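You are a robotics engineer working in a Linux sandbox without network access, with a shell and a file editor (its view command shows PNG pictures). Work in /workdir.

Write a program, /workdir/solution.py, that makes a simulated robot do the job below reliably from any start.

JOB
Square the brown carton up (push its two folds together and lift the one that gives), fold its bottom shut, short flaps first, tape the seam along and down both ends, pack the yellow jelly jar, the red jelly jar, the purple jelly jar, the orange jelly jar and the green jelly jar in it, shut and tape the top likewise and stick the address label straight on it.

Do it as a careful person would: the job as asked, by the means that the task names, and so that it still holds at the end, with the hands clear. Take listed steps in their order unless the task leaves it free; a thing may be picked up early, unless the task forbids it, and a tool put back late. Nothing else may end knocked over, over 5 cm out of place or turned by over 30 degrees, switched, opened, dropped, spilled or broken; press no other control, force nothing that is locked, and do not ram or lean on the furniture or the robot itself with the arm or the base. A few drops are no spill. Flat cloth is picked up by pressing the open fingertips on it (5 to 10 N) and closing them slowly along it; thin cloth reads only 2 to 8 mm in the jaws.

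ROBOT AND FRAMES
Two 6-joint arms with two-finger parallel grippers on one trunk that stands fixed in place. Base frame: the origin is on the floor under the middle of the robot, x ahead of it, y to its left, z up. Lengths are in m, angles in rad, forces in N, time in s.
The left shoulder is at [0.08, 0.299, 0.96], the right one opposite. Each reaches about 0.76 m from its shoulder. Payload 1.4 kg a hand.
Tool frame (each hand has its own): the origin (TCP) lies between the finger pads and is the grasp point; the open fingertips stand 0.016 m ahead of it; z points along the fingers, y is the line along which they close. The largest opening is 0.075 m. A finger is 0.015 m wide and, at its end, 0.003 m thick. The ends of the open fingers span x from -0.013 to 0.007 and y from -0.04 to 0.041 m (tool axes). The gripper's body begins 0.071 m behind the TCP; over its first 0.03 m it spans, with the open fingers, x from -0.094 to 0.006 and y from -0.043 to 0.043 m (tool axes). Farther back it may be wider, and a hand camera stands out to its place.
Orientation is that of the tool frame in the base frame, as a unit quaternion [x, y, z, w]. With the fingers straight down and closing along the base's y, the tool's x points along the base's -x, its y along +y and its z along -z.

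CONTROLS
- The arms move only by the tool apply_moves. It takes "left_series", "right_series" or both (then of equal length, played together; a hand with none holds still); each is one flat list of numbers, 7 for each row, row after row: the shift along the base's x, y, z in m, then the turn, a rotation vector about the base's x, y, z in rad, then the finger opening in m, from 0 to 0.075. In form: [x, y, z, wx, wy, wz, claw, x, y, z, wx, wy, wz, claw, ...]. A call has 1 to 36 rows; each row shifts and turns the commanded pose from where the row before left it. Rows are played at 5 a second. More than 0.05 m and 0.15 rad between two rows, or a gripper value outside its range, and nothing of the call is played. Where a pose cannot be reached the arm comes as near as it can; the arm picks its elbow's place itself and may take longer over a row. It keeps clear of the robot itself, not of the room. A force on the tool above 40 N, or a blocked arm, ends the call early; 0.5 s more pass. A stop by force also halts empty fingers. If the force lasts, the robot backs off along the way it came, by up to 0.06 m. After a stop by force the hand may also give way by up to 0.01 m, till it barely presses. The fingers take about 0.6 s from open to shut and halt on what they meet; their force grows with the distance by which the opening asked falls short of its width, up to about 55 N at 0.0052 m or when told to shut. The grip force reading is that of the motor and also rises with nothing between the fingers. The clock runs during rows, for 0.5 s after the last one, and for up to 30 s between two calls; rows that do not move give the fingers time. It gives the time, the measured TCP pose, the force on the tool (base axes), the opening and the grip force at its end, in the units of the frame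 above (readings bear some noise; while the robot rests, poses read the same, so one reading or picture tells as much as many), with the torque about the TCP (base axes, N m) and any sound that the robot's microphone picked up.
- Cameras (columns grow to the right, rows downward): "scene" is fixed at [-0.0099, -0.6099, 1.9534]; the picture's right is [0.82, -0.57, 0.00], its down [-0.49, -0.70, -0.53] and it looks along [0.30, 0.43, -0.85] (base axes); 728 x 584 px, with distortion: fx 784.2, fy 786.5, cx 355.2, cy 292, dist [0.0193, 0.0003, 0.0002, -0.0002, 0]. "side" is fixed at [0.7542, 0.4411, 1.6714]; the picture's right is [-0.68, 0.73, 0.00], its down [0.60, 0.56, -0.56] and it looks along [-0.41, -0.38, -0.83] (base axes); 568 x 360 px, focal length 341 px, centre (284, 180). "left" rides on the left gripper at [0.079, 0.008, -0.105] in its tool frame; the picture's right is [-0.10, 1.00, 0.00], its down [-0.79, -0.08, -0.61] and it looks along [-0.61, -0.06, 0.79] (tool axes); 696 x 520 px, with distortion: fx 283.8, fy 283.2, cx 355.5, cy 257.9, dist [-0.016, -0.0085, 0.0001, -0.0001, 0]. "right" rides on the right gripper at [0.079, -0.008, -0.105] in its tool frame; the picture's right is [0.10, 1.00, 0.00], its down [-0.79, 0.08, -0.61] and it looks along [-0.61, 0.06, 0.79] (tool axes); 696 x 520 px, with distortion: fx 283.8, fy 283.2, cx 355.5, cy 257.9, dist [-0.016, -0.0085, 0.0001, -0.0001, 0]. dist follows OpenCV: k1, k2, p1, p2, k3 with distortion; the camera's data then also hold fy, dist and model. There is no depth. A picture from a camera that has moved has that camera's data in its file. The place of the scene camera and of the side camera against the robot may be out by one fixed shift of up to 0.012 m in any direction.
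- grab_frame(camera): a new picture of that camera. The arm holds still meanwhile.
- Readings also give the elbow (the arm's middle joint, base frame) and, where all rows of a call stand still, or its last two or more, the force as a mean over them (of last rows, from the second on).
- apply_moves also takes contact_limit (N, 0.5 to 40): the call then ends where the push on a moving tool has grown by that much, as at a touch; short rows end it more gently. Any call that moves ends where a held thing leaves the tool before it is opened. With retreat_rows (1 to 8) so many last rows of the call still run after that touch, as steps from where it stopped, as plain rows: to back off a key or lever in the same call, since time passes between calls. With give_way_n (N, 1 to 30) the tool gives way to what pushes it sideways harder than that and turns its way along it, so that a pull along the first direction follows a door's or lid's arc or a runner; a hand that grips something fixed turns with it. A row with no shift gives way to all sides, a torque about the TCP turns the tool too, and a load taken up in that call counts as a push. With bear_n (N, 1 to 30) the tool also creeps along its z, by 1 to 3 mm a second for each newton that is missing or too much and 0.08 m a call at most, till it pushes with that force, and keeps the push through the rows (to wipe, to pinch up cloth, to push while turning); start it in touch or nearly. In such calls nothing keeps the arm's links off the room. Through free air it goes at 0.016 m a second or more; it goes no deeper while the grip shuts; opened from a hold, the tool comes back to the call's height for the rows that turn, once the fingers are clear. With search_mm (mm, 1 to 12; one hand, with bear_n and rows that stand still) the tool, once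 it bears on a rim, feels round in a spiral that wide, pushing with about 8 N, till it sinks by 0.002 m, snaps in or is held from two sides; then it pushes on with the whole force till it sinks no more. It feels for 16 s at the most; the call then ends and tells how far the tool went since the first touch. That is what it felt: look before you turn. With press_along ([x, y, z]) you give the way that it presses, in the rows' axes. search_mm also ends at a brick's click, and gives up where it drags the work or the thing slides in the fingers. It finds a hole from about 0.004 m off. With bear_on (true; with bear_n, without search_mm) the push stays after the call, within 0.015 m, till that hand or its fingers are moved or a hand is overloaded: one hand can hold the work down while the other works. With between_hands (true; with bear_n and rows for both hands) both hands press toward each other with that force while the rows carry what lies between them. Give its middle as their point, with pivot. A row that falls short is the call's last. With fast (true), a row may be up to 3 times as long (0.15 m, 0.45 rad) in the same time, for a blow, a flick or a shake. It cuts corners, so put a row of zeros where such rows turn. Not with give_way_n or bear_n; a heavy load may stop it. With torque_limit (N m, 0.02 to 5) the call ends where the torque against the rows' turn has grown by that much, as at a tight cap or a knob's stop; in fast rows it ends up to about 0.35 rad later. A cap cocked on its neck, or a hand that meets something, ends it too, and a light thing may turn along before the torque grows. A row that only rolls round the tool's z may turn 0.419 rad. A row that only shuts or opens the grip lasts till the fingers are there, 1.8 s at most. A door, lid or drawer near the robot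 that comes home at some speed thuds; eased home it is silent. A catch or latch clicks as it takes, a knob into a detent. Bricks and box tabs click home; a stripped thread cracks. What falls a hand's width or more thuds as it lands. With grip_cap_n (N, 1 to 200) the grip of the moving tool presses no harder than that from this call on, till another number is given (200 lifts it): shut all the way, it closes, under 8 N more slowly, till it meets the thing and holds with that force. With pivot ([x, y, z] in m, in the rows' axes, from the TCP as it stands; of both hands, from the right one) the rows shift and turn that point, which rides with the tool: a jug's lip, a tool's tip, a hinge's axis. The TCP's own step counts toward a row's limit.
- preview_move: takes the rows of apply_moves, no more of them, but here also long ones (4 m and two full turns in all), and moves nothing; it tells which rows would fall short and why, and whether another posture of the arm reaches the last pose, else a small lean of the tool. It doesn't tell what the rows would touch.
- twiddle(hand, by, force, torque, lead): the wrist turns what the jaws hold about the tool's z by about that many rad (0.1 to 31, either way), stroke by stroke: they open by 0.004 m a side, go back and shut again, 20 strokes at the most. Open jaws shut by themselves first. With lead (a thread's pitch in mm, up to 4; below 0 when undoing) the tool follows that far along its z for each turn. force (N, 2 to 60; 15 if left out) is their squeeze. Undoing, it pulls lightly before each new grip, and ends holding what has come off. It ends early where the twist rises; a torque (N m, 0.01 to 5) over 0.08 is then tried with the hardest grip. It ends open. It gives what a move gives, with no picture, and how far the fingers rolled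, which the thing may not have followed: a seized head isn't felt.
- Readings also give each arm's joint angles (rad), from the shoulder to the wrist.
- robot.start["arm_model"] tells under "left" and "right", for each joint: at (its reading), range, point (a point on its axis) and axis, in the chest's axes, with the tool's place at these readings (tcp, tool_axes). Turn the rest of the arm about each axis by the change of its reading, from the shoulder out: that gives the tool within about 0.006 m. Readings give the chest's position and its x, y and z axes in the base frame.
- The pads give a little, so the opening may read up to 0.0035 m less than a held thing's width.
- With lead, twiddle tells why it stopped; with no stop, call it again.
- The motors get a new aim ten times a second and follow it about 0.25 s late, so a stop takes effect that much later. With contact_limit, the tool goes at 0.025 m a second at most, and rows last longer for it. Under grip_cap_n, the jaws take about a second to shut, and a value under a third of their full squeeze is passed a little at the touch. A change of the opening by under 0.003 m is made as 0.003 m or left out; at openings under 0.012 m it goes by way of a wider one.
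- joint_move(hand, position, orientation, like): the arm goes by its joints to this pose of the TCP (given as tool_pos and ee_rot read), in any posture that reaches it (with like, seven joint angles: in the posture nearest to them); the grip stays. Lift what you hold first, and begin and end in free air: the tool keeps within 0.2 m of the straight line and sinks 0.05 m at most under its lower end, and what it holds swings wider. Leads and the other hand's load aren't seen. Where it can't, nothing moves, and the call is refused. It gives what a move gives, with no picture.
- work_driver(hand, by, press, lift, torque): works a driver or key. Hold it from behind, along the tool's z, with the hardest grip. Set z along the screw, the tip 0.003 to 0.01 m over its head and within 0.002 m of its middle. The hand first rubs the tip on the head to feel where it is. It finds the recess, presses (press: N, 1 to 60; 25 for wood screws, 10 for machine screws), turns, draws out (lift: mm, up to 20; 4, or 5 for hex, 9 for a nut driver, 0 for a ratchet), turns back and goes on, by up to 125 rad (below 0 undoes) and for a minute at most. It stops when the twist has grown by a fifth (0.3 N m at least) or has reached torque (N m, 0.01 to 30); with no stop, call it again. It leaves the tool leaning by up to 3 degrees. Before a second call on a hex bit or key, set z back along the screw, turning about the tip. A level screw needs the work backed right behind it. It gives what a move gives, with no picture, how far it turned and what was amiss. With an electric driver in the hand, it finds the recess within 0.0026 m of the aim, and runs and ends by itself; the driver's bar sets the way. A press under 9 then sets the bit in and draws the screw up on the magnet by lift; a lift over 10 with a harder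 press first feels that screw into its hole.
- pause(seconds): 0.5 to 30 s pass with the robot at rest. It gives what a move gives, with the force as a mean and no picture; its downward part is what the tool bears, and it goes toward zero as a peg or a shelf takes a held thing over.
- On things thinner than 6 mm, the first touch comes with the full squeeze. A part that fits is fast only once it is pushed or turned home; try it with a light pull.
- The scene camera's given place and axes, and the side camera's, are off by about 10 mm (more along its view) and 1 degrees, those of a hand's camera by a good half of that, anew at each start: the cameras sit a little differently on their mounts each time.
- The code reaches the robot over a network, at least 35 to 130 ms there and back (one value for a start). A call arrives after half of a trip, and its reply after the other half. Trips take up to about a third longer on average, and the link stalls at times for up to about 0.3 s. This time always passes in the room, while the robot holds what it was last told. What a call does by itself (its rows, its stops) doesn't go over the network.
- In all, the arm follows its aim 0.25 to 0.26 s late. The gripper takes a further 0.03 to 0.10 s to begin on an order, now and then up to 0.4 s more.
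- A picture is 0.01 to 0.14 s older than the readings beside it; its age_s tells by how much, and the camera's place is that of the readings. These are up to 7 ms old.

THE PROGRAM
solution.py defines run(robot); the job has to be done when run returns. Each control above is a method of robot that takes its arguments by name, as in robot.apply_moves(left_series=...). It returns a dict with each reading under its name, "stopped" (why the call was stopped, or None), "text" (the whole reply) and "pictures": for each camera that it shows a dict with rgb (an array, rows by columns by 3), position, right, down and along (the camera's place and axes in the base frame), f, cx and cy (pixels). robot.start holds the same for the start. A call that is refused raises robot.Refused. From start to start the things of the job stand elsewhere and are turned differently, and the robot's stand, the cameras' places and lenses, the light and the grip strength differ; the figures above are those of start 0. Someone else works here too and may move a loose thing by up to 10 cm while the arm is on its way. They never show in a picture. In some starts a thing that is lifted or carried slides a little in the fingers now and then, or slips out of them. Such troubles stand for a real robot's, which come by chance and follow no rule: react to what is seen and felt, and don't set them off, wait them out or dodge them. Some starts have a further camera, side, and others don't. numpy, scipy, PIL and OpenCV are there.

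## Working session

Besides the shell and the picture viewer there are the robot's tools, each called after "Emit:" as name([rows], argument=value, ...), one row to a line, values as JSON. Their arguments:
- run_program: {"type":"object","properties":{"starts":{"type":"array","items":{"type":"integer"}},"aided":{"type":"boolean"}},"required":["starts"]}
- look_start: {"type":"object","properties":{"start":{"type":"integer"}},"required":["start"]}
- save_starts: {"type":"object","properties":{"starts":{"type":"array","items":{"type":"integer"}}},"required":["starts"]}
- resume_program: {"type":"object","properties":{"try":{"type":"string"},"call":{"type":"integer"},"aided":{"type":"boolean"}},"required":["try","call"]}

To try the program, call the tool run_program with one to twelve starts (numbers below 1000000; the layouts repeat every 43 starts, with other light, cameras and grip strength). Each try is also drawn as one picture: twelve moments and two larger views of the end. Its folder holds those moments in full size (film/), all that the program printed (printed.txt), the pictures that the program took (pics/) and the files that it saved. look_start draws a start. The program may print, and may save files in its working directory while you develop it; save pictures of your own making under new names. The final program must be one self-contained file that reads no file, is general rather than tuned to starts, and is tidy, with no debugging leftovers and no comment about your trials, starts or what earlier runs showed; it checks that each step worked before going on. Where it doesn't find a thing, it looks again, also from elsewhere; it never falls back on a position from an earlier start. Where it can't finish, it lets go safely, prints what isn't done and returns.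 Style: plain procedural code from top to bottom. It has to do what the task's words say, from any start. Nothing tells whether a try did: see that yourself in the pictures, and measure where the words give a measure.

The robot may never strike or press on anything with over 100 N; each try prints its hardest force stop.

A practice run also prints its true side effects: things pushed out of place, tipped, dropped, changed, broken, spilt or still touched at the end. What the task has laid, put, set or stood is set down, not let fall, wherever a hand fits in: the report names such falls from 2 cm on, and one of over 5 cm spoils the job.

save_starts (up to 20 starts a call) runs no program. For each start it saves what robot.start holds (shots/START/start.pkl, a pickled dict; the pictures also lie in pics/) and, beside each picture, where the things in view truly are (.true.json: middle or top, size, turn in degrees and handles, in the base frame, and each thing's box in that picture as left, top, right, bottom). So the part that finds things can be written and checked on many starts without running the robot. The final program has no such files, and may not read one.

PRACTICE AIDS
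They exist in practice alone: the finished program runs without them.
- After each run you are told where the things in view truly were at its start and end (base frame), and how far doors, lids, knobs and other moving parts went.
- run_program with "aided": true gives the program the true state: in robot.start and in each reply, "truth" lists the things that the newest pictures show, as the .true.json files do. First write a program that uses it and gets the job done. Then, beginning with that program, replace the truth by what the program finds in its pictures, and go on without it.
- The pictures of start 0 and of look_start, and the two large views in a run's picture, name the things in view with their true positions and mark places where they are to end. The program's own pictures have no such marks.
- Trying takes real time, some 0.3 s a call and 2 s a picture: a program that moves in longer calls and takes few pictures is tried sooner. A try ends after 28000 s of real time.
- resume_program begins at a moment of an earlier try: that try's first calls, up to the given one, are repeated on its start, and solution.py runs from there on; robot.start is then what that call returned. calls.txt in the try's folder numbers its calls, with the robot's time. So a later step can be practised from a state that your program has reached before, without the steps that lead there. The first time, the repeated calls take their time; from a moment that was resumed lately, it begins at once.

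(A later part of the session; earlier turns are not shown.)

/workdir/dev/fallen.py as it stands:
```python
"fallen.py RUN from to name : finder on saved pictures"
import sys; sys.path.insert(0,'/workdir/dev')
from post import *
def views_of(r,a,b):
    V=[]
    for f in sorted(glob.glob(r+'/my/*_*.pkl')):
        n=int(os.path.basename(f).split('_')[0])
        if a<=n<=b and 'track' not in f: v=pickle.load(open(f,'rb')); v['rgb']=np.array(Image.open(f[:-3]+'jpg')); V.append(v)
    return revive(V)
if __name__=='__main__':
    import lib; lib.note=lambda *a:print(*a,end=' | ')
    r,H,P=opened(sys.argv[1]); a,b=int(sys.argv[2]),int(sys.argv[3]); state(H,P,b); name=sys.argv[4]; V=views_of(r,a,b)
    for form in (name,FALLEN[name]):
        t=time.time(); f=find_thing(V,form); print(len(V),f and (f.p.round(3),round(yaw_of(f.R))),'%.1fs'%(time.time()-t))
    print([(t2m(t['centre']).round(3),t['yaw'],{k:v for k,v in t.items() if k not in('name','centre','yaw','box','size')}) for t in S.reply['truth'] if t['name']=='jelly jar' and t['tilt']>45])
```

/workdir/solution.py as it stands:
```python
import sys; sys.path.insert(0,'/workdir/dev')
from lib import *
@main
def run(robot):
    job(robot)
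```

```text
truly, at the start (base frame, m): jelly jar middle [0.396, 0.29, 0.772], turned 55.0 degrees; brown carton inside top [0.427, 0.11, 0.818], turned -99.0 degrees; jelly jar middle [0.346, 0.448, 0.772], turned -96.0 degrees; jelly jar middle [0.46, 0.433, 0.772], turned 130.0 degrees; jelly jar middle [0.391, -0.45, 0.772], turned 171.0 degrees; jelly jar middle [0.492, -0.428, 0.772], turned 122.0 degrees; address label middle [0.542, 0.301, 0.815], turned -89.0 degrees; brown carton left bottom flap middle [0.393, 0.151, 0.748], turned to 0.0 degrees (shut 90.0, open 0.0); brown carton front bottom flap middle [0.383, 0.117, 0.742], turned to 0.0 degrees (shut 90.0, open 0.0); brown carton left wall middle [0.477, 0.138, 0.748], turned to 2.0 degrees (shut 90.0, open 0.0); label feeder middle [0.568, 0.302, 0.777], turned -89.0 degrees; brown carton back bottom flap middle [0.36, -0.031, 0.751], turned to 0.0 degrees (shut 90.0, open 0.0); brown carton left top flap middle [0.561, 0.124, 0.748], turned to 0.0 degrees (shut 90.0, open 0.0); brown carton front top flap middle [0.559, 0.089, 0.742], turned to 0.0 degrees (shut 90.0, open 0.0); red tape gun middle [0.499, -0.254, 0.769], turned 5.0 degrees; brown carton back wall middle [0.448, -0.045, 0.751], turned to 178.0 degrees (shut 90.0, open 0.0)
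truly, at the end (base frame, m): brown carton middle [0.511, -0.102, 0.792], turned -159.0 degrees; jelly jar middle [0.547, 0.009, 0.78], turned -156.0 degrees; brown carton inside top [0.483, -0.03, 0.748], turned -159.0 degrees; jelly jar middle [0.407, -0.044, 0.78], turned -102.0 degrees; jelly jar middle [0.461, -0.086, 0.78], turned -63.0 degrees; jelly jar middle [0.534, -0.055, 0.779], turned -150.0 degrees; address label middle [0.471, -0.01, 0.845], turned -69.0 degrees; brown carton right top flap middle [0.412, -0.057, 0.839], turned to 89.9 degrees (shut 90.0, open 0.0); brown carton right wall middle [0.377, -0.071, 0.792], turned to 88.5 degrees (shut 90.0, open 0.0); brown carton front top flap middle [0.497, -0.066, 0.843], turned to 90.2 degrees (shut 90.0, open 0.0); red tape gun middle [0.509, -0.258, 0.769], turned 5.0 degrees; brown carton back wall middle [0.452, 0.04, 0.792], turned to 91.5 degrees (shut 90.0, open 0.0); label feeder middle [0.568, 0.302, 0.777], turned -89.0 degrees; brown carton back top flap middle [0.466, 0.005, 0.843], turned to 90.2 degrees (shut 90.0, open 0.0); brown carton front bottom flap middle [0.497, -0.066, 0.742], turned to 90.0 degrees (shut 90.0, open 0.0); brown carton left top flap middle [0.55, -0.005, 0.839], turned to 89.9 degrees (shut 90.0, open 0.0)
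truly, parts that move: brown carton left bottom flap turns from 90 (shut) to 0 (open) degrees: 0 at the start, 0 to 100 on the way, 89.7 at the end; brown carton front bottom flap turns from 90 (shut) to 0 (open) degrees: 0 at the start, -9.6 to 90.3 on the way, 90 at the end; brown carton left wall turns from 90 (shut) to 0 (open) degrees: 2 at the start, 2 to 108.1 on the way, 88.5 at the end; brown carton back bottom flap turns from 90 (shut) to 0 (open) degrees: 0 at the start, -17.4 to 90.3 on the way, 90 at the end; brown carton left top flap turns from 90 (shut) to 0 (open) degrees: 0 at the start, -1.3 to 105.9 on the way, 89.9 at the end; brown carton front top flap turns from 90 (shut) to 0 (open) degrees: 0 at the start, -13.7 to 90.3 on the way, 90.2 at the end; brown carton back wall turns from 90 (shut) to 0 (open) degrees: 178 at the start, 71.9 to 178 on the way, 91.5 at the end; brown carton right bottom flap turns from 90 (shut) to 0 (open) degrees: -0 at the start, -1.5 to 102.3 on the way, 89.7 at the end

start 389: the program ran to its end; ended at 1325 s after 859 calls; force stops 0; side effects: none; picture: runs/142_start389/film.png
truly, at the start (base frame, m): brown carton middle [0.495, 0.085, 0.742], turned -90.0 degrees; jelly jar middle [0.414, 0.472, 0.772], turned -6.0 degrees; brown carton inside top [0.45, 0.085, 0.818], turned -90.0 degrees; jelly jar middle [0.374, 0.347, 0.772], turned 90.0 degrees; jelly jar middle [0.682, 0.167, 0.772], turned -81.0 degrees; jelly jar middle [0.408, -0.485, 0.772], turned -178.0 degrees; jelly jar middle [0.54, -0.455, 0.772], turned 132.0 degrees; address label middle [0.59, 0.305, 0.815], turned -90.0 degrees; brown carton left bottom flap middle [0.41, 0.12, 0.748], turned to 0.0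 degrees (shut 90.0, open 0.0); brown carton front bottom flap middle [0.406, 0.085, 0.742], turned to 0.0 degrees (shut 90.0, open 0.0); brown carton left wall middle [0.495, 0.12, 0.748], turned to 2.0 degrees (shut 90.0, open 0.0); label feeder middle [0.616, 0.305, 0.777], turned -90.0 degrees; brown carton left top flap middle [0.58, 0.12, 0.748], turned to 0.0 degrees (shut 90.0, open 0.0); brown carton front top flap middle [0.584, 0.085, 0.742], turned to 0.0 degrees (shut 90.0, open 0.0); red tape gun middle [0.539, -0.303, 0.769], turned 5.0 degrees; brown carton back bottom flap middle [0.406, -0.065, 0.751], turned to 0.0 degrees (shut 90.0, open 0.0)
truly, at the end (base frame, m): brown carton middle [0.514, -0.107, 0.792], turned -163.0 degrees; jelly jar middle [0.56, 0.003, 0.78], turned 166.0 degrees; brown carton inside top [0.491, -0.033, 0.748], turned -163.0 degrees; jelly jar middle [0.415, -0.042, 0.78], turned 95.0 degrees; jelly jar middle [0.487, -0.017, 0.776], turned 109.0 degrees; jelly jar middle [0.467, -0.086, 0.779], turned -52.0 degrees; jelly jar middle [0.542, -0.062, 0.78], turned 169.0 degrees; address label middle [0.479, -0.009, 0.845], turned -73.0 degrees; brown carton right top flap middle [0.418, -0.055, 0.839], turned to 89.9 degrees (shut 90.0, open 0.0); brown carton right wall middle [0.382, -0.067, 0.792], turned to 88.3 degrees (shut 90.0, open 0.0); brown carton front top flap middle [0.502, -0.07, 0.843], turned to 89.8 degrees (shut 90.0, open 0.0); red tape gun middle [0.536, -0.304, 0.769], turned 5.0 degrees; brown carton back top flap middle [0.476, 0.002, 0.843], turned to 90.2 degrees (shut 90.0, open 0.0); brown carton back wall middle [0.465, 0.039, 0.792], turned to 91.7 degrees (shut 90.0, open 0.0); brown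 carton front bottom flap middle [0.502, -0.07, 0.742], turned to 90.0 degrees (shut 90.0, open 0.0); brown carton left top flap middle [0.56, -0.013, 0.839], turned to 89.9 degrees (shut 90.0, open 0.0)
truly, parts that move: brown carton left bottom flap turns from 90 (shut) to 0 (open) degrees: 0 at the start, 0 to 114.4 on the way, 89.7 at the end; brown carton front bottom flap turns from 90 (shut) to 0 (open) degrees: 0 at the start, -3.6 to 90.3 on the way, 90 at the end; brown carton left wall turns from 90 (shut) to 0 (open) degrees: 2 at the start, 2 to 110 on the way, 88.3 at the end; brown carton left top flap turns from 90 (shut) to 0 (open) degrees: 0 at the start, -0.8 to 108 on the way, 89.9 at the end; brown carton front top flap turns from 90 (shut) to 0 (open) degrees: 0 at the start, -13.2 to 90.3 on the way, 89.8 at the end; brown carton back bottom flap turns from 90 (shut) to 0 (open) degrees: 0 at the start, -12 to 90.3 on the way, 90 at the end; brown carton right bottom flap turns from 90 (shut) to 0 (open) degrees: -0 at the start, -0 to 103 on the way, 89.7 at the end; brown carton right wall turns from 90 (shut) to 0 (open) degrees: 2 at the start, 2 to 90.9 on the way, 88.3 at the end

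start 391: the program ran to its end; ended at 1266 s after 875 calls; force stops 0; side effects: none; picture: runs/142_start391/film.png
truly, at the start (base frame, m): brown carton middle [0.416, 0.067, 0.742], turned -65.0 degrees; jelly jar middle [0.46, 0.36, 0.772], turned 28.0 degrees; brown carton inside top [0.376, 0.047, 0.818], turned -65.0 degrees; jelly jar middle [0.375, 0.329, 0.772], turned -161.0 degrees; jelly jar middle [0.466, 0.452, 0.772], turned -132.0 degrees; jelly jar middle [0.463, -0.444, 0.772], turned 30.0 degrees; jelly jar middle [0.35, -0.408, 0.772], turned 159.0 degrees; address label middle [0.58, 0.339, 0.815], turned -92.0 degrees; parcel twine middle [0.61, -0.44, 0.778], turned -90.0 degrees; red tape gun middle [0.536, -0.251, 0.769], turned 9.0 degrees; brown carton right bottom flap middle [0.418, -0.137, 0.744], turned to -0.0 degrees (shut 90.0, open 0.0); brown carton back bottom flap middle [0.4, -0.107, 0.751], turned to 0.0 degrees (shut 90.0, open 0.0); gift tag box middle [0.57, 0.585, 0.755], turned -82.0 degrees; brown carton right wall middle [0.495, -0.101, 0.744], turned to 2.0 degrees (shut 90.0, open 0.0)
truly, at the end (base frame, m): brown carton middle [0.499, -0.115, 0.792], turned -159.0 degrees; jelly jar middle [0.534, -0.004, 0.78], turned 145.0 degrees; brown carton inside top [0.471, -0.043, 0.748], turned -159.0 degrees; jelly jar middle [0.399, -0.058, 0.78], turned -149.0 degrees; jelly jar middle [0.466, -0.031, 0.776], turned 49.0 degrees; jelly jar middle [0.446, -0.096, 0.78], turned 109.0 degrees; address label middle [0.458, -0.021, 0.845], turned -70.0 degrees; brown carton right top flap middle [0.4, -0.069, 0.839], turned to 89.9 degrees (shut 90.0, open 0.0); brown carton right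 wall middle [0.365, -0.083, 0.792], turned to 88.5 degrees (shut 90.0, open 0.0); brown carton front top flap middle [0.485, -0.079, 0.843], turned to 90.2 degrees (shut 90.0, open 0.0); brown carton back wall middle [0.44, 0.027, 0.792], turned to 91.5 degrees (shut 90.0, open 0.0); brown carton back top flap middle [0.454, -0.008, 0.843], turned to 90.2 degrees (shut 90.0, open 0.0); red tape gun middle [0.549, -0.248, 0.769], turned 9.0 degrees; brown carton front bottom flap middle [0.485, -0.079, 0.742], turned to 90.0 degrees (shut 90.0, open 0.0); label feeder middle [0.606, 0.338, 0.777], turned -92.0 degrees; brown carton left top flap middle [0.539, -0.018, 0.839], turned to 89.9 degrees (shut 90.0, open 0.0)
truly, parts that move: brown carton right bottom flap turns from 90 (shut) to 0 (open) degrees: -0 at the start, -1.1 to 100.6 on the way, 89.7 at the end; brown carton back bottom flap turns from 90 (shut) to 0 (open) degrees: 0 at the start, -14.5 to 90.3 on the way, 90 at the end; brown carton right wall turns from 90 (shut) to 0 (open) degrees: 2 at the start, 2 to 93.9 on the way, 88.5 at the end; brown carton left wall turns from 90 (shut) to 0 (open) degrees: 2 at the start, 2 to 108.9 on the way, 88.5 at the end; brown carton left top flap turns from 90 (shut) to 0 (open) degrees: 0 at the start, -0.4 to 106.6 on the way, 89.9 at the end; brown carton front top flap turns from 90 (shut) to 0 (open) degrees: 0 at the start, -23 to 90.3 on the way, 90.2 at the end; brown carton back wall turns from 90 (shut) to 0 (open) degrees: 178 at the start, 71.1 to 178 on the way, 91.5 at the end; brown carton left bottom flap turns from 90 (shut) to 0 (open) degrees: 0 at the start, 0 to 98.4 on the way, 89.7 at the end

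start 394: the program ran to its end; ended at 1405 s after 947 calls; force stops 0; side effects: none; picture: runs/142_start394/film.png
truly, at the start (base frame, m): brown carton middle [0.455, 0.071, 0.742], turned -74.0 degrees; jelly jar middle [0.406, 0.324, 0.772], turned -109.0 degrees; brown carton inside top [0.412, 0.059, 0.818], turned -74.0 degrees; jelly jar middle [0.512, 0.311, 0.772], turned -89.0 degrees; jelly jar middle [0.464, 0.475, 0.772], turned 110.0 degrees; jelly jar middle [0.479, -0.423, 0.772], turned 3.0 degrees; jelly jar middle [0.572, -0.377, 0.772], turned 57.0 degrees; address label middle [0.607, 0.332, 0.815], turned -79.0 degrees; brown carton back bottom flap middle [0.41, -0.098, 0.751], turned to 0.0 degrees (shut 90.0, open 0.0); brown carton front bottom flap middle [0.37, 0.047, 0.742], turned to 0.0 degrees (shut 90.0, open 0.0); brown carton left bottom flap middle [0.364, 0.081, 0.748], turned to 0.0 degrees (shut 90.0, open 0.0); brown carton back wall middle [0.496, -0.074, 0.751], turned to 178.0 degrees (shut 90.0, open 0.0); brown carton left wall middle [0.446, 0.104, 0.748], turned to 2.0 degrees (shut 90.0, open 0.0); brown carton back top flap middle [0.581, -0.049, 0.751], turned to 0.0 degrees (shut 90.0, open 0.0); brown carton front top flap middle [0.541, 0.095, 0.742], turned to 0.0 degrees (shut 90.0, open 0.0); brown carton left top flap middle [0.527, 0.128, 0.748], turned to 0.0 degrees (shut 90.0, open 0.0)
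truly, at the end (base frame, m): brown carton middle [0.511, -0.131, 0.792], turned -166.0 degrees; jelly jar middle [0.56, -0.025, 0.78], turned 82.0 degrees; brown carton inside top [0.493, -0.056, 0.748], turned -166.0 degrees; jelly jar middle [0.414, -0.062, 0.78], turned 168.0 degrees; jelly jar middle [0.489, -0.042, 0.776], turned -79.0 degrees; jelly jar middle [0.475, -0.109, 0.779], turned 54.0 degrees; jelly jar middle [0.542, -0.096, 0.779], turned 113.0 degrees; address label middle [0.481, -0.029, 0.846], turned -77.0 degrees; brown carton right top flap middle [0.419, -0.073, 0.839], turned to 89.9 degrees (shut 90.0, open 0.0); brown carton right wall middle [0.382, -0.083, 0.792], turned to 88.3 degrees (shut 90.0, open 0.0); brown carton front top flap middle [0.502, -0.094, 0.843], turned to 89.9 degrees (shut 90.0, open 0.0); brown carton back top flap middle [0.479, -0.02, 0.843], turned to 90.2 degrees (shut 90.0, open 0.0); red tape gun middle [0.535, -0.243, 0.769], turned 3.0 degrees; brown carton back wall middle [0.47, 0.017, 0.792], turned to 91.7 degrees (shut 90.0, open 0.0); brown carton left top flap middle [0.563, -0.04, 0.839], turned to 89.9 degrees (shut 90.0, open 0.0); label feeder middle [0.632, 0.337, 0.777], turned -79.0 degrees
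truly, parts that move: brown carton back bottom flap turns from 90 (shut) to 0 (open) degrees: 0 at the start, -9.6 to 90.3 on the way, 90 at the end; brown carton front bottom flap turns from 90 (shut) to 0 (open) degrees: 0 at the start, -10.4 to 90.3 on the way, 90 at the end; brown carton left bottom flap turns from 90 (shut) to 0 (open) degrees: 0 at the start, -0.3 to 101.8 on the way, 89.7 at the end; brown carton back wall turns from 90 (shut) to 0 (open) degrees: 178 at the start, 67.5 to 178 on the way, 91.7 at the end; brown carton left wall turns from 90 (shut) to 0 (open) degrees: 2 at the start, 2 to 112.5 on the way, 88.3 at the end; brown carton back top flap turns from 90 (shut) to 0 (open) degrees: 0 at the start, -9.2 to 90.3 on the way, 90.2 at the end; brown carton front top flap turns from 90 (shut) to 0 (open) degrees: 0 at the start, -22.1 to 90.3 on the way, 89.9 at the end; brown carton left top flap turns from 90 (shut) to 0 (open) degrees: 0 at the start, -0.7 to 107.6 on the way, 89.9 at the end

start 397: the program ran to its end; ended at 1307 s after 859 calls; force stops 0; side effects: none; picture: runs/142_start397/film.png
truly, at the start (base frame, m): brown carton middle [0.465, 0.047, 0.742], turned -96.0 degrees; jelly jar middle [0.398, 0.305, 0.772], turned -22.0 degrees; brown carton inside top [0.421, 0.052, 0.818], turned -96.0 degrees; jelly jar middle [0.511, 0.502, 0.772], turned 117.0 degrees; jelly jar middle [0.392, 0.499, 0.772], turned -81.0 degrees; jelly jar middle [0.561, -0.433, 0.772], turned -18.0 degrees; jelly jar middle [0.432, -0.482, 0.772], turned -1.0 degrees; address label middle [0.584, 0.342, 0.815], turned -86.0 degrees; brown carton back bottom flap middle [0.362, -0.093, 0.751], turned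 to 0.0 degrees (shut 90.0, open 0.0); brown carton front bottom flap middle [0.377, 0.056, 0.742], turned to 0.0 degrees (shut 90.0, open 0.0); brown carton back wall middle [0.45, -0.102, 0.751], turned to 178.0 degrees (shut 90.0, open 0.0); brown carton left bottom flap middle [0.384, 0.091, 0.748], turned to 0.0 degrees (shut 90.0, open 0.0); brown carton left wall middle [0.469, 0.082, 0.748], turned to 2.0 degrees (shut 90.0, open 0.0); brown carton back top flap middle [0.539, -0.111, 0.751], turned to 0.0 degrees (shut 90.0, open 0.0); brown carton front top flap middle [0.553, 0.038, 0.742], turned to 0.0 degrees (shut 90.0, open 0.0); brown carton left top flap middle [0.553, 0.074, 0.748], turned to 0.0 degrees (shut 90.0, open 0.0)
truly, at the end (base frame, m): brown carton middle [0.524, -0.128, 0.792], turned -165.0 degrees; jelly jar middle [0.572, -0.017, 0.78], turned 172.0 degrees; brown carton inside top [0.504, -0.054, 0.748], turned -165.0 degrees; jelly jar middle [0.425, -0.06, 0.78], turned 32.0 degrees; jelly jar middle [0.496, -0.038, 0.776], turned 81.0 degrees; jelly jar middle [0.473, -0.107, 0.78], turned 1.0 degrees; jelly jar middle [0.55, -0.082, 0.779], turned 132.0 degrees; address label middle [0.493, -0.025, 0.845], turned -75.0 degrees; brown carton right top flap middle [0.43, -0.073, 0.839], turned to 89.9 degrees (shut 90.0, open 0.0); brown carton right wall middle [0.394, -0.084, 0.792], turned to 88.1 degrees (shut 90.0, open 0.0); brown carton front top flap middle [0.514, -0.091, 0.843], turned to 89.8 degrees (shut 90.0, open 0.0); brown carton back top flap middle [0.489, -0.018, 0.843], turned to 90.2 degrees (shut 90.0, open 0.0); brown carton back wall middle [0.479, 0.019, 0.792], turned to 91.9 degrees (shut 90.0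, open 0.0); red tape gun middle [0.557, -0.27, 0.769], turned -2.0 degrees; label feeder middle [0.61, 0.343, 0.777], turned -86.0 degrees; brown carton left top flap middle [0.573, -0.036, 0.839], turned to 89.9 degrees (shut 90.0, open 0.0)
truly, parts that move: brown carton back bottom flap turns from 90 (shut) to 0 (open) degrees: 0 at the start, -14.7 to 90.3 on the way, 90 at the end; brown carton front bottom flap turns from 90 (shut) to 0 (open) degrees: 0 at the start, -12.8 to 90.3 on the way, 90 at the end; brown carton back wall turns from 90 (shut) to 0 (open) degrees: 178 at the start, 69.4 to 178 on the way, 91.9 at the end; brown carton left bottom flap turns from 90 (shut) to 0 (open) degrees: 0 at the start, 0 to 93.3 on the way, 89.7 at the end; brown carton left wall turns from 90 (shut) to 0 (open) degrees: 2 at the start, 2 to 110.6 on the way, 88.1 at the end; brown carton back top flap turns from 90 (shut) to 0 (open) degrees: 0 at the start, -8.6 to 90.3 on the way, 90.2 at the end; brown carton front top flap turns from 90 (shut) to 0 (open) degrees: 0 at the start, -13.6 to 90.3 on the way, 89.8 at the end; brown carton left top flap turns from 90 (shut) to 0 (open) degrees: 0 at the start, -1.3 to 105 on the way, 89.9 at the end

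start 400: the program ran to its end; ended at 1361 s after 916 calls; force stops 0; side effects: none; picture: runs/142_start400/film.png
truly, at the start (base frame, m): brown carton middle [0.495, -0.015, 0.742], turned -90.0 degrees; jelly jar middle [0.442, 0.396, 0.772], turned 54.0 degrees; brown carton inside top [0.45, -0.015, 0.818], turned -90.0 degrees; jelly jar middle [0.482, 0.197, 0.772], turned 25.0 degrees; jelly jar middle [0.594, 0.333, 0.772], turned 154.0 degrees; jelly jar middle [0.408, -0.604, 0.772], turned -163.0 degrees; jelly jar middle [0.573, -0.525, 0.772], turned 169.0 degrees; address label middle [0.59, 0.205, 0.815], turned -90.0 degrees; red tape gun middle [0.539, -0.403, 0.769], turned 5.0 degrees; brown carton right bottom flap middle [0.41, -0.2, 0.744], turned to -0.0 degrees (shut 90.0, open 0.0); brown carton back bottom flap middle [0.406, -0.165, 0.751], turned to 0.0 degrees (shut 90.0, open 0.0); gift tag box middle [0.62, 0.435, 0.755], turned -82.0 degrees; brown carton back wall middle [0.495, -0.165, 0.751], turned to 178.0 degrees (shut 90.0, open 0.0)
truly, at the end (base frame, m): brown carton middle [0.528, -0.135, 0.792], turned -164.0 degrees; jelly jar middle [0.573, -0.025, 0.78], turned -123.0 degrees; brown carton inside top [0.507, -0.061, 0.748], turned -164.0 degrees; jelly jar middle [0.43, -0.07, 0.78], turned 149.0 degrees; jelly jar middle [0.501, -0.045, 0.776], turned -113.0 degrees; jelly jar middle [0.48, -0.114, 0.779], turned -85.0 degrees; jelly jar middle [0.555, -0.092, 0.779], turned -75.0 degrees; address label middle [0.492, -0.04, 0.845], turned -74.0 degrees; brown carton right top flap middle [0.433, -0.081, 0.839], turned to 89.9 degrees (shut 90.0, open 0.0); brown carton right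 wall middle [0.397, -0.093, 0.792], turned to 88.2 degrees (shut 90.0, open 0.0); brown carton front top flap middle [0.517, -0.098, 0.843], turned to 89.8 degrees (shut 90.0, open 0.0); brown carton back top flap middle [0.491, -0.025, 0.843], turned to 90.2 degrees (shut 90.0, open 0.0); red tape gun middle [0.545, -0.405, 0.769], turned 6.0 degrees; brown carton front bottom flap middle [0.517, -0.098, 0.742], turned to 90.0 degrees (shut 90.0, open 0.0); brown carton back wall middle [0.481, 0.011, 0.792], turned to 91.8 degrees (shut 90.0, open 0.0); brown carton left top flap middle [0.575, -0.043, 0.839], turned to 89.9 degrees (shut 90.0, open 0.0)
truly, parts that move: brown carton right bottom flap turns from 90 (shut) to 0 (open) degrees: -0 at the start, -1.6 to 100.6 on the way, 89.7 at the end; brown carton back bottom flap turns from 90 (shut) to 0 (open) degrees: 0 at the start, -12.8 to 90.3 on the way, 90 at the end; brown carton back wall turns from 90 (shut) to 0 (open) degrees: 178 at the start, 71 to 178 on the way, 91.8 at the end; brown carton right wall turns from 90 (shut) to 0 (open) degrees: 2 at the start, 2 to 92.2 on the way, 88.2 at the end; brown carton right top flap turns from 90 (shut) to 0 (open) degrees: -0 at the start, -0 to 109.7 on the way, 89.9 at the end; brown carton back top flap turns from 90 (shut) to 0 (open) degrees: 0 at the start, -6.3 to 90.3 on the way, 90.2 at the end; brown carton left bottom flap turns from 90 (shut) to 0 (open) degrees: 0 at the start, 0 to 96 on the way, 89.7 at the end; brown carton front bottom flap turns from 90 (shut) to 0 (open) degrees: 0 at the start, -7.7 to 90.3 on the way, 90 at the end

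start 403: the program ran to its end; ended at 1307 s after 903 calls; force stops 0; side effects: none; picture: runs/142_start403/film.png
truly, at the start (base frame, m): brown carton middle [0.492, 0.057, 0.742], turned -64.0 degrees; jelly jar middle [0.482, 0.541, 0.772], turned -118.0 degrees; brown carton inside top [0.452, 0.037, 0.818], turned -64.0 degrees; jelly jar middle [0.416, 0.315, 0.772], turned 5.0 degrees; jelly jar middle [0.423, 0.429, 0.772], turned -1.0 degrees; jelly jar middle [0.408, -0.508, 0.772], turned 69.0 degrees; jelly jar middle [0.522, -0.468, 0.772], turned -83.0 degrees; address label middle [0.553, 0.332, 0.815], turned -123.0 degrees; red tape gun middle [0.556, -0.276, 0.769], turned 12.0 degrees; brown carton right bottom flap middle [0.497, -0.146, 0.744], turned to -0.0 degrees (shut 90.0, open 0.0); brown carton back bottom flap middle [0.478, -0.117, 0.751], turned to 0.0 degrees (shut 90.0, open 0.0); parcel twine middle [0.66, -0.49, 0.778], turned -90.0 degrees; label feeder middle [0.575, 0.318, 0.777], turned -123.0 degrees; gift tag box middle [0.62, 0.535, 0.755], turned -82.0 degrees
truly, at the end (base frame, m): brown carton middle [0.521, -0.108, 0.792], turned -159.0 degrees; jelly jar middle [0.557, 0.003, 0.78], turned -22.0 degrees; brown carton inside top [0.494, -0.036, 0.748], turned -159.0 degrees; jelly jar middle [0.417, -0.05, 0.78], turned 80.0 degrees; jelly jar middle [0.488, -0.023, 0.776], turned 174.0 degrees; jelly jar middle [0.47, -0.09, 0.78], turned -160.0 degrees; jelly jar middle [0.535, -0.065, 0.779], turned -42.0 degrees; address label middle [0.479, -0.012, 0.845], turned -70.0 degrees; brown carton right top flap middle [0.423, -0.062, 0.839], turned to 89.9 degrees (shut 90.0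, open 0.0); brown carton right wall middle [0.388, -0.076, 0.792], turned to 88.5 degrees (shut 90.0, open 0.0); brown carton front top flap middle [0.508, -0.072, 0.843], turned to 89.9 degrees (shut 90.0, open 0.0); brown carton back wall middle [0.463, 0.035, 0.792], turned to 91.5 degrees (shut 90.0, open 0.0); label feeder middle [0.575, 0.319, 0.777], turned -123.0 degrees; brown carton back top flap middle [0.477, -0.001, 0.843], turned to 90.2 degrees (shut 90.0, open 0.0); red tape gun middle [0.563, -0.279, 0.769], turned 14.0 degrees; brown carton front bottom flap middle [0.508, -0.072, 0.742], turned to 90.0 degrees (shut 90.0, open 0.0)
truly, parts that move: brown carton right bottom flap turns from 90 (shut) to 0 (open) degrees: -0 at the start, -0.1 to 103.2 on the way, 89.7 at the end; brown carton back bottom flap turns from 90 (shut) to 0 (open) degrees: 0 at the start, -11.3 to 90.3 on the way, 90 at the end; brown carton left wall turns from 90 (shut) to 0 (open) degrees: 2 at the start, 2 to 109.6 on the way, 88.5 at the end; brown carton left bottom flap turns from 90 (shut) to 0 (open) degrees: 0 at the start, 0 to 107 on the way, 89.7 at the end; brown carton left top flap turns from 90 (shut) to 0 (open) degrees: 0 at the start, -0.9 to 102.7 on the way, 89.9 at the end; brown carton front top flap turns from 90 (shut) to 0 (open) degrees: 0 at the start, -13 to 90.3 on the way, 89.9 at the end; brown carton front bottom flap turns from 90 (shut) to 0 (open) degrees: 0 at the start, -9 to 90.3 on the way, 90 at the end; brown carton back wall turns from 90 (shut) to 0 (open) degrees: 178 at the start, 70.4 to 178 on the way, 91.5 at the end
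pack jar: a move was stopped (stopped in row 5 (left hand): the held thing left the tool; the commanded pose is now the measured one)

start 406: the program ran to its end; ended at 1488 s after 963 calls; force stops 0; side effects: none; picture: runs/142_start406/film.png
truly, at the start (base frame, m): brown carton middle [0.445, -0.015, 0.742], turned -90.0 degrees; jelly jar middle [0.467, 0.13, 0.772], turned 1.0 degrees; brown carton inside top [0.4, -0.015, 0.818], turned -90.0 degrees; jelly jar middle [0.424, 0.219, 0.772], turned 160.0 degrees; jelly jar middle [0.413, 0.328, 0.772], turned 97.0 degrees; jelly jar middle [0.313, -0.53, 0.772], turned 24.0 degrees; jelly jar middle [0.51, -0.565, 0.772], turned -152.0 degrees; address label middle [0.54, 0.205, 0.815], turned -90.0 degrees; red tape gun middle [0.489, -0.403, 0.769], turned 5.0 degrees; gift tag box middle [0.57, 0.435, 0.755], turned -82.0 degrees; brown carton right bottom flap middle [0.36, -0.2, 0.744], turned to -0.0 degrees (shut 90.0, open 0.0); brown carton back bottom flap middle [0.356, -0.165, 0.751], turned to 0.0 degrees (shut 90.0, open 0.0); brown carton right wall middle [0.445, -0.2, 0.744], turned to 2.0 degrees (shut 90.0, open 0.0); parcel twine middle [0.61, -0.59, 0.778], turned -90.0 degrees; label feeder middle [0.566, 0.205, 0.777], turned -90.0 degrees; brown carton back wall middle [0.445, -0.165, 0.751], turned to 178.0 degrees (shut 90.0, open 0.0)
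truly, at the end (base frame, m): brown carton middle [0.54, -0.148, 0.792], turned -159.0 degrees; jelly jar middle [0.577, -0.039, 0.78], turned -77.0 degrees; brown carton inside top [0.513, -0.076, 0.748], turned -159.0 degrees; jelly jar middle [0.437, -0.091, 0.78], turned -76.0 degrees; jelly jar middle [0.507, -0.063, 0.776], turned -66.0 degrees; jelly jar middle [0.487, -0.135, 0.78], turned 165.0 degrees; jelly jar middle [0.563, -0.104, 0.779], turned -114.0 degrees; address label middle [0.497, -0.05, 0.845], turned -70.0 degrees; brown carton right top flap middle [0.442, -0.102, 0.839], turned to 89.9 degrees (shut 90.0, open 0.0); brown carton right wall middle [0.406, -0.116, 0.792], turned to 88.2 degrees (shut 90.0, open 0.0); brown carton front top flap middle [0.527, -0.113, 0.843], turned to 90.0 degrees (shut 90.0, open 0.0); red tape gun middle [0.498, -0.407, 0.769], turned 6.0 degrees; brown carton back top flap middle [0.496, -0.042, 0.843], turned to 90.2 degrees (shut 90.0, open 0.0); label feeder middle [0.566, 0.205, 0.777], turned -90.0 degrees; brown carton back wall middle [0.482, -0.006, 0.792], turned to 91.8 degrees (shut 90.0, open 0.0); gift tag box middle [0.57, 0.435, 0.755], turned -82.0 degrees
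truly, parts that move: brown carton right bottom flap turns from 90 (shut) to 0 (open) degrees: -0 at the start, -0.7 to 103 on the way, 89.7 at the end; brown carton back bottom flap turns from 90 (shut) to 0 (open) degrees: 0 at the start, -12.5 to 90.3 on the way, 90 at the end; brown carton right wall turns from 90 (shut) to 0 (open) degrees: 2 at the start, 2 to 94.9 on the way, 88.2 at the end; brown carton back wall turns from 90 (shut) to 0 (open) degrees: 178 at the start, 71.5 to 178 on the way, 91.8 at the end; brown carton right top flap turns from 90 (shut) to 0 (open) degrees: -0 at the start, -0 to 109.7 on the way, 89.9 at the end; brown carton back top flap turns from 90 (shut) to 0 (open) degrees: 0 at the start, -7.5 to 90.3 on the way, 90.2 at the end; brown carton left bottom flap turns from 90 (shut) to 0 (open) degrees: 0 at the start, 0 to 95.8 on the way, 89.7 at the end; brown carton left wall turns from 90 (shut) to 0 (open) degrees: 2 at the start, 2 to 108.5 on the way, 88.2 at the end
pack jar: a move was stopped (stopped in row 5 (left hand): the held thing left the tool; the commanded pose is now the measured one)

start 409: the program ran to its end; ended at 1388 s after 962 calls; force stops 0; side effects: none; picture: runs/142_start409/film.png
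truly, at the start (base frame, m): brown carton middle [0.485, 0.113, 0.742], turned -85.0 degrees; jelly jar middle [0.428, 0.39, 0.772], turned -73.0 degrees; brown carton inside top [0.441, 0.109, 0.818], turned -85.0 degrees; jelly jar middle [0.382, 0.307, 0.772], turned -140.0 degrees; jelly jar middle [0.537, 0.424, 0.772], turned -63.0 degrees; jelly jar middle [0.445, -0.355, 0.772], turned -151.0 degrees; jelly jar middle [0.419, -0.45, 0.772], turned -61.0 degrees; address label middle [0.648, 0.364, 0.815], turned -88.0 degrees; red tape gun middle [0.516, -0.215, 0.769], turned 10.0 degrees; parcel twine middle [0.66, -0.44, 0.778], turned -90.0 degrees; brown carton right bottom flap middle [0.418, -0.079, 0.744], turned to -0.0 degrees (shut 90.0, open 0.0)
truly, at the end (base frame, m): brown carton middle [0.527, -0.082, 0.792], turned -155.0 degrees; jelly jar middle [0.554, 0.032, 0.78], turned 120.0 degrees; brown carton inside top [0.495, -0.013, 0.748], turned -155.0 degrees; jelly jar middle [0.419, -0.031, 0.78], turned -26.0 degrees; jelly jar middle [0.485, 0.005, 0.776], turned 53.0 degrees; jelly jar middle [0.475, -0.073, 0.78], turned -36.0 degrees; jelly jar middle [0.541, -0.043, 0.779], turned 79.0 degrees; address label middle [0.478, 0.012, 0.845], turned -66.0 degrees; brown carton right top flap middle [0.426, -0.044, 0.839], turned to 89.9 degrees (shut 90.0, open 0.0); brown carton right wall middle [0.392, -0.06, 0.792], turned to 88.6 degrees (shut 90.0, open 0.0); brown carton front top flap middle [0.511, -0.048, 0.843], turned to 90.1 degrees (shut 90.0, open 0.0); red tape gun middle [0.529, -0.209, 0.769], turned 8.0 degrees; brown carton back wall middle [0.459, 0.056, 0.792], turned to 91.4 degrees (shut 90.0, open 0.0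); brown carton back top flap middle [0.475, 0.021, 0.843], turned to 90.2 degrees (shut 90.0, open 0.0); brown carton left top flap middle [0.56, 0.017, 0.839], turned to 89.9 degrees (shut 90.0, open 0.0); brown carton back bottom flap middle [0.475, 0.021, 0.742], turned to 90.0 degrees (shut 90.0, open 0.0)
truly, parts that move: brown carton right bottom flap turns from 90 (shut) to 0 (open) degrees: -0 at the start, -1.5 to 106.2 on the way, 89.7 at the end; brown carton left bottom flap turns from 90 (shut) to 0 (open) degrees: 0 at the start, 0 to 97.1 on the way, 89.7 at the end; brown carton left wall turns from 90 (shut) to 0 (open) degrees: 2 at the start, 2 to 109.3 on the way, 88.6 at the end; brown carton front bottom flap turns from 90 (shut) to 0 (open) degrees: 0 at the start, -9.3 to 90.3 on the way, 90 at the end; brown carton left top flap turns from 90 (shut) to 0 (open) degrees: 0 at the start, -1.3 to 107.6 on the way, 89.9 at the end; brown carton right wall turns from 90 (shut) to 0 (open) degrees: 2 at the start, 2 to 97.9 on the way, 88.6 at the end; brown carton back bottom flap turns from 90 (shut) to 0 (open) degrees: 0 at the start, -13 to 90.3 on the way, 90 at the end; brown carton back wall turns from 90 (shut) to 0 (open) degrees: 178 at the start, 70.7 to 178 on the way, 91.4 at the end
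shut and tape: a flap did not fold
pack jar: a move was stopped (stopped in row 5 (left hand): the held thing left the tool; the commanded pose is now the measured one)
```

```bash
cd /workdir; for r in runs/142_*; do echo "$r $(grep -c TROUBLE $r/log.txt) $(grep 'ALL DONE\|FAIL' $r/log.txt | cut -c1-80)"; done; grep TROUBLE runs/142_*/log.txt | cut -c1-260; python3 dev/strips.py 142 2>&1 | tail -14 | cut -c1-200; python3 dev/labels.py 142 2>&1 | tail -14 | cut -c1-160
```

```text
runs/142_start378 1 945: ALL DONE
runs/142_start382 0 862: ALL DONE
runs/142_start384 2 895: ALL DONE
runs/142_start387 0 844: ALL DONE
runs/142_start389 0 859: ALL DONE
runs/142_start391 0 875: ALL DONE
runs/142_start394 0 947: ALL DONE
runs/142_start397 0 859: ALL DONE
runs/142_start400 0 916: ALL DONE
runs/142_start403 1 903: ALL DONE
runs/142_start406 1 963: ALL DONE
runs/142_start409 2 962: ALL DONE
runs/142_start378/log.txt:60: TROUBLE square carton: the tape gun has been moved check_things:79 < open_up:167 < square_carton:77 < persist:63
runs/142_start384/log.txt:437: TROUBLE pack jar: a move was stopped (stopped in row 5 (left hand): the held thing left the tool; the commanded pose is now the measured one) play:215 < play:61 < move_both:219 < move:227 < take_jar:55 < pack_jar:205 < persist:63
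runs/142_start384/log.txt:516: TROUBLE pack jar: the orange jar is no longer between the fingers take_jar:45 < pack_jar:205 < persist:63
runs/142_start403/log.txt:476: TROUBLE pack jar: a move was stopped (stopped in row 5 (left hand): the held thing left the tool; the commanded pose is now the measured one) play:215 < play:61 < move_both:219 < move:227 < take_jar:55 < pack_jar:205 < persist:63
runs/142_start406/log.txt:463: TROUBLE pack jar: a move was stopped (stopped in row 5 (left hand): the held thing left the tool; the commanded pose is now the measured one) play:215 < play:61 < move_both:219 < move:227 < take_jar:55 < pack_jar:205 < persist:63
runs/142_start409/log.txt:177: TROUBLE shut and tape: a flap did not fold fold:64 < fold_right_flap:184 < fold_short_flaps:93 < fold_shut:103 < shut_and_tape:118 < persist:63
runs/142_start409/log.txt:526: TROUBLE pack jar: a move was stopped (stopped in row 5 (left hand): the held thing left the tool; the commanded pose is now the measured one) play:215 < play:61 < move_both:219 < move:227 < take_jar:55 < pack_jar:205 < persist:63
142_start400 9 R  743 start ( 127   6 -40) rip            wallend ( 132   4   4) rip  down (  94   6  22)      (  96   4  16) rip       rip skip 13
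142_start400 9 L  789 start ( 129   1 -41) rip            wallend ( 130  -1  -6) rip  down (  98   0  19)      (  99  -4  18) rip       rip skip 20
142_start403 2 R  267 start ( 128   4 -43) rip            wallend ( 129   2  -2) rip  down (  92   8  21)      (  97   7  18) rip       rip skip 18
142_start403 2 L  309 start ( 130  -3 -44) rip            wallend ( 132  -5  -5) rip  down (  98   2  20)      (  99  -5  19) rip       rip skip 20
142_start403 9 R  745 start ( 128   3 -42) rip            wallend ( 129   2  -1) rip  down (  93   7  25)      (  97   7  18) rip       rip skip 17
142_start403 9 L  786 start ( 129   4 -42) rip            wallend ( 132   0  -5) rip  down (  98   4  20)      (  99   2  19) rip       rip skip 20
142_start406 2 R  315 start ( 127   3 -39) rip            wallend ( 132   1   3) rip  down (  90   2  24)      (  96   3  18) rip       rip skip 15
142_start406 2 L  356 start ( 128  -2 -38) rip            wallend ( 129  -5  -3) rip  down (  96  -4  18)      (  96  -6  16) rip        skip 21
142_start406 9 R  783 start ( 130   2 -38) rip            wallend ( 132   1   8) rip  down (  93   3  23)      (  97   2  18) rip       rip skip 9
142_start406 9 L  841 start ( 129   2 -38) rip            wallend ( 128  -1  -5)      down (  91  -2  16)      ( 100  -9  17) rip       rip skip 19
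142_start409 2 R  348 start ( 127   4 -50) rip            wallend ( 129   3  -8) rip  down (  93   9  21)      (  95   6  19) rip        skip 27
142_start409 2 L  390 start ( 129   7 -40) rip            wallend ( 133   6  -2)      down (  94   7  16)      ( 100   1  17) rip       rip skip 15
142_start409 9 R  805 start ( 127   4 -47) rip            wallend ( 128   1  -7) rip  down (  90   7  21)      (  94   6  16) rip        skip 26
142_start409 9 L  845 start ( 128   0 -41) rip            wallend ( 128  -4  -6) rip  down (  93   0  19) rip  (  95  -2  15)            skip 24
142 378 (np.float64(0.92), [1, 0, -3], np.float64(0.2)) 4s
142 382 (np.float64(0.98), [0, 1, -1], np.float64(-0.1)) 3s
142 384 (np.float64(0.98), [0, 1, -2], np.float64(0.3)) 3s
142 387 (np.float64(0.99), [1, 0, -3], np.float64(0.3)) 3s
142 389 (np.float64(1.01), [0, 1, -2], np.float64(-0.0)) 3s
142 391 (np.float64(1.04), [0, -1, -2], np.float64(0.1)) 3s
142 394 (np.float64(0.97), [1, 1, -2], np.float64(-0.2)) 3s
142 397 (np.float64(0.98), [0, -1, -2], np.float64(-0.4)) 3s
142 400 (np.float64(0.95), [1, -1, -3], np.float64(-0.1)) 3s
142 403 (np.float64(0.93), [0, 1, -2], np.float64(0.6)) 3s
142 406 (np.float64(1.01), [1, -1, -2], np.float64(0.3)) 3s
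142 409 (np.float64(1.02), [4, 0, -4], np.float64(-0.1)) 4s
```

```bash
cd /workdir; rm -rf runs/142_*/pics; for a in "384 437" "403 476" "406 463" "409 526"; do set -- $a; grep -B7 "^$2: TROUBLE" runs/142_start$1/log.txt | cut -c1-150 | head -7; echo; done; grep -l "held thing left" runs/13[3-9]_*/log.txt | wc -l; grep -h "TROUBLE.*held thing left" runs/13[3-9]_*/log.txt | sed 's/.*stopped in //; s/the held thing.*move:[0-9]* <//' | awk '{print $1,$2,$3,$5,$7}' | sed 's/:[0-9]*//g' | sort | uniq -c
```

```text
423: STEP 5 packing the red jar 634 1006
427: red 0.99 0.8
427: thing red [0 0 2]
432: close red 0.66 0.12 [ 0.426 0.437 -0.022]
433: reach [1.1 0.4 1.4]
#437 apply_moves stopped in row 5 (left hand): the held thing left the tool; the commanded pose is now the measured one
#437 [648] take_jar L[0.4 0.492 0.896] e[0 0 0] r0 F[0 0 0] o0 g42 STOP stopped in row 5 (left hand): the held thing left the tool; the commanded pose

459: STEP 6 packing the purple jar 684 1065
463: purple 1.01 0.82
463: thing purple [-1 1 2]
468: close purple 0.56 0.12 [-1.6 0.1 0.3]
469: reach [ 1.5 -0.2 0.8]
#476 apply_moves stopped in row 5 (left hand): the held thing left the tool; the commanded pose is now the measured one
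#476 [701] take_jar L[0.401 0.433 0.893] e[0 0 0] r0 F[0 -1 -2] o0 g28 STOP stopped in row 5 (left hand): the held thing left the tool; the commanded 

446: thing yellow [-1 -3 0]
450: yellow 1.05 0.89
450: thing yellow [-1 -3 0]
456: close yellow 0.7 0.11 [ 0.227 0.029 -0.339]
457: reach [2.6 0.9 2.7]
#463 apply_moves stopped in row 5 (left hand): the held thing left the tool; the commanded pose is now the measured one
#463 [718] take_jar L[0.469 0.306 0.891] e[0 0 0] r0 F[-3 1 -1] o0 g40 STOP stopped in row 5 (left hand): the held thing left the tool; the commanded 

513: thing red [-2 1 0]
517: red 0.98 0.83
517: thing red [-2 1 0]
522: close red 0.65 0.12 [ 0.162 -0.155 0.086]
523: reach [-1. 0.9 1.5]
#526 apply_moves stopped in row 5 (left hand): the held thing left the tool; the commanded pose is now the measured one
#526 [758] take_jar L[0.363 0.315 0.881] e[0 0 0] r0 F[1 0 -2] o0 g39 STOP stopped in row 5 (left hand): the held thing left the tool; the commanded p

16
      1 row 17 (right travel carry_jar
      1 row 24 (right travel put_gun_back
      1 row 27 (right travel put_gun_back
      1 row 4 (right take_jar pack_jar
      1 row 4 (right travel put_gun_back
      6 row 5 (left take_jar pack_jar
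      1 row 5 (left take_jar park_jar
      2 row 5 (right take_gun tape_right_half
      2 row 5 (right take_jar pack_jar
      1 row 5 (right travel carry_jar
      1 row 5 (right travel hover
      1 row 6 (right take_gun tape_right_half
      1 row 6 (right travel carry_jar
```

```bash
cd /workdir; cat build.py; python3 build.py; wc solution.py; python3 -m pyflakes solution.py 2>&1 | head; grep -n "force(" src/* | grep -v "note(" ; grep -n "    *.*, _ = \| _, " solution.py | cut -c1-150 | head -30; awk 'length>150' solution.py | wc -l
```

```text
import glob,re,ast
s=''.join(open(f).read() for f in sorted(glob.glob('/workdir/src/*.py')))
s=''.join(l for l in s.splitlines(True) if not l.lstrip().startswith('note('))
ast.parse(s); assert not re.search(r'\b(note|truth|tsum|herr|terr)\(',s)
open('/workdir/solution.py','w').write(s); print(len(s.splitlines()),'lines; longest',max(map(len,s.splitlines())))
t=ast.parse(s); names=[n.id for n in ast.walk(t) if isinstance(n,ast.Name) and isinstance(n.ctx,ast.Load)]
defs=[n.name for n in t.body if isinstance(n,ast.FunctionDef)]+[x.id for n in t.body if isinstance(n,ast.Assign) for tg in n.targets for x in ast.walk(tg) if isinstance(x,ast.Name)]
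print('unused',[d for d in defs if d not in names],'twice',{d for d in defs if defs.count(d)>1})
2781 lines; longest 160
unused ['force', 'run'] twice {'KINDS', 'LABEL', 'GUN'}
  2781  16304 124865 solution.py
python3.13: No module named pyflakes
src/b_motion.py:72:def force(hand):
175:    _, fits = cv2.findEssentialMat(a[0][keep, :2], b[0][best[keep], :2], np.eye(3), cv2.RANSAC, 0.999, 0.003, 400)
213:        return np.array([c for c, _ in out]) + own[:, :3], turn(own[:, 3:]) @ np.array([A for _, A in out])
485:    (p, R), (goal, axes, _, push) = where(hand), S.aim[hand]
775:            np.vstack([EDGE_WAYS[:count] @ A.T for _, A, _ in boxes]))
829:        keep, _, _, strength = across_edges(view, outline, reach + 1)
1032:    _, p, yaw, rough = best = max(fits, key=lambda f: f[0])
1033:    score, p, yaw, _ = max([best] + [fit(p + rot_z(rad(yaw)) @ by, yaw + a, rough) for by, a in sort.nudges], key=lambda f: f[0])
1057:    edges, _, boxes = carton_outline(carton(0, 0, 0, 0, 2, [0] * 4, LYING, 0))
1136:    p, R, claw, _ = waypoint
1340:        finer = [near + 0.007 * d for _, near in sorted(tried, key=lambda t: -t[0])[:12] for d in (*CORNERS, *np.eye(3), *-np.eye(3))]
1415:    S.box, _ = max((follow_carton(views, lying(floor, skew), 0.01, 3, spread, 2) for skew, spread in ((SPRUNG_BACK, 8), (2, 0))), key=lambda fit:
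1464:    place, _ = choose(WORKING_PLACES + SQUARING_PLACES * int(skew < 70), lambda at: min(
1475:    grip, _ = flap_grip(S.box)
1485:    steps, _ = choose([swing(aside * vec(-0.4, -1, 0)) for aside in (0, 0.02, 0.04, 0.06)], lambda steps: room_on_way(steps[1:5]), 0.025)
1847:        score, p, _ = fit_thing(S.views, name, old.p, yaw_of(old.R))
1875:    score, p, _ = fit_thing(views, name, old, 0)
2272:    goal, _ = choose([vec(x, y, S.table + HALF_WIDTH + CARD) for x, y in LYING_PLACES], room, 0.015)
2396:    tilt, spot, _ = parking(hand, name)
2491:    move(hand, *[(p, R, 0.056, NO_PUSH) for p, R, _, _ in way[::-1][:-1]], speed=0.12)
2564:    R, _ = choose([pointing(h, t, r) for t in (35, 25, 45) for h in (230, 215, 245) for r in (0, 90, -90)],
7
```

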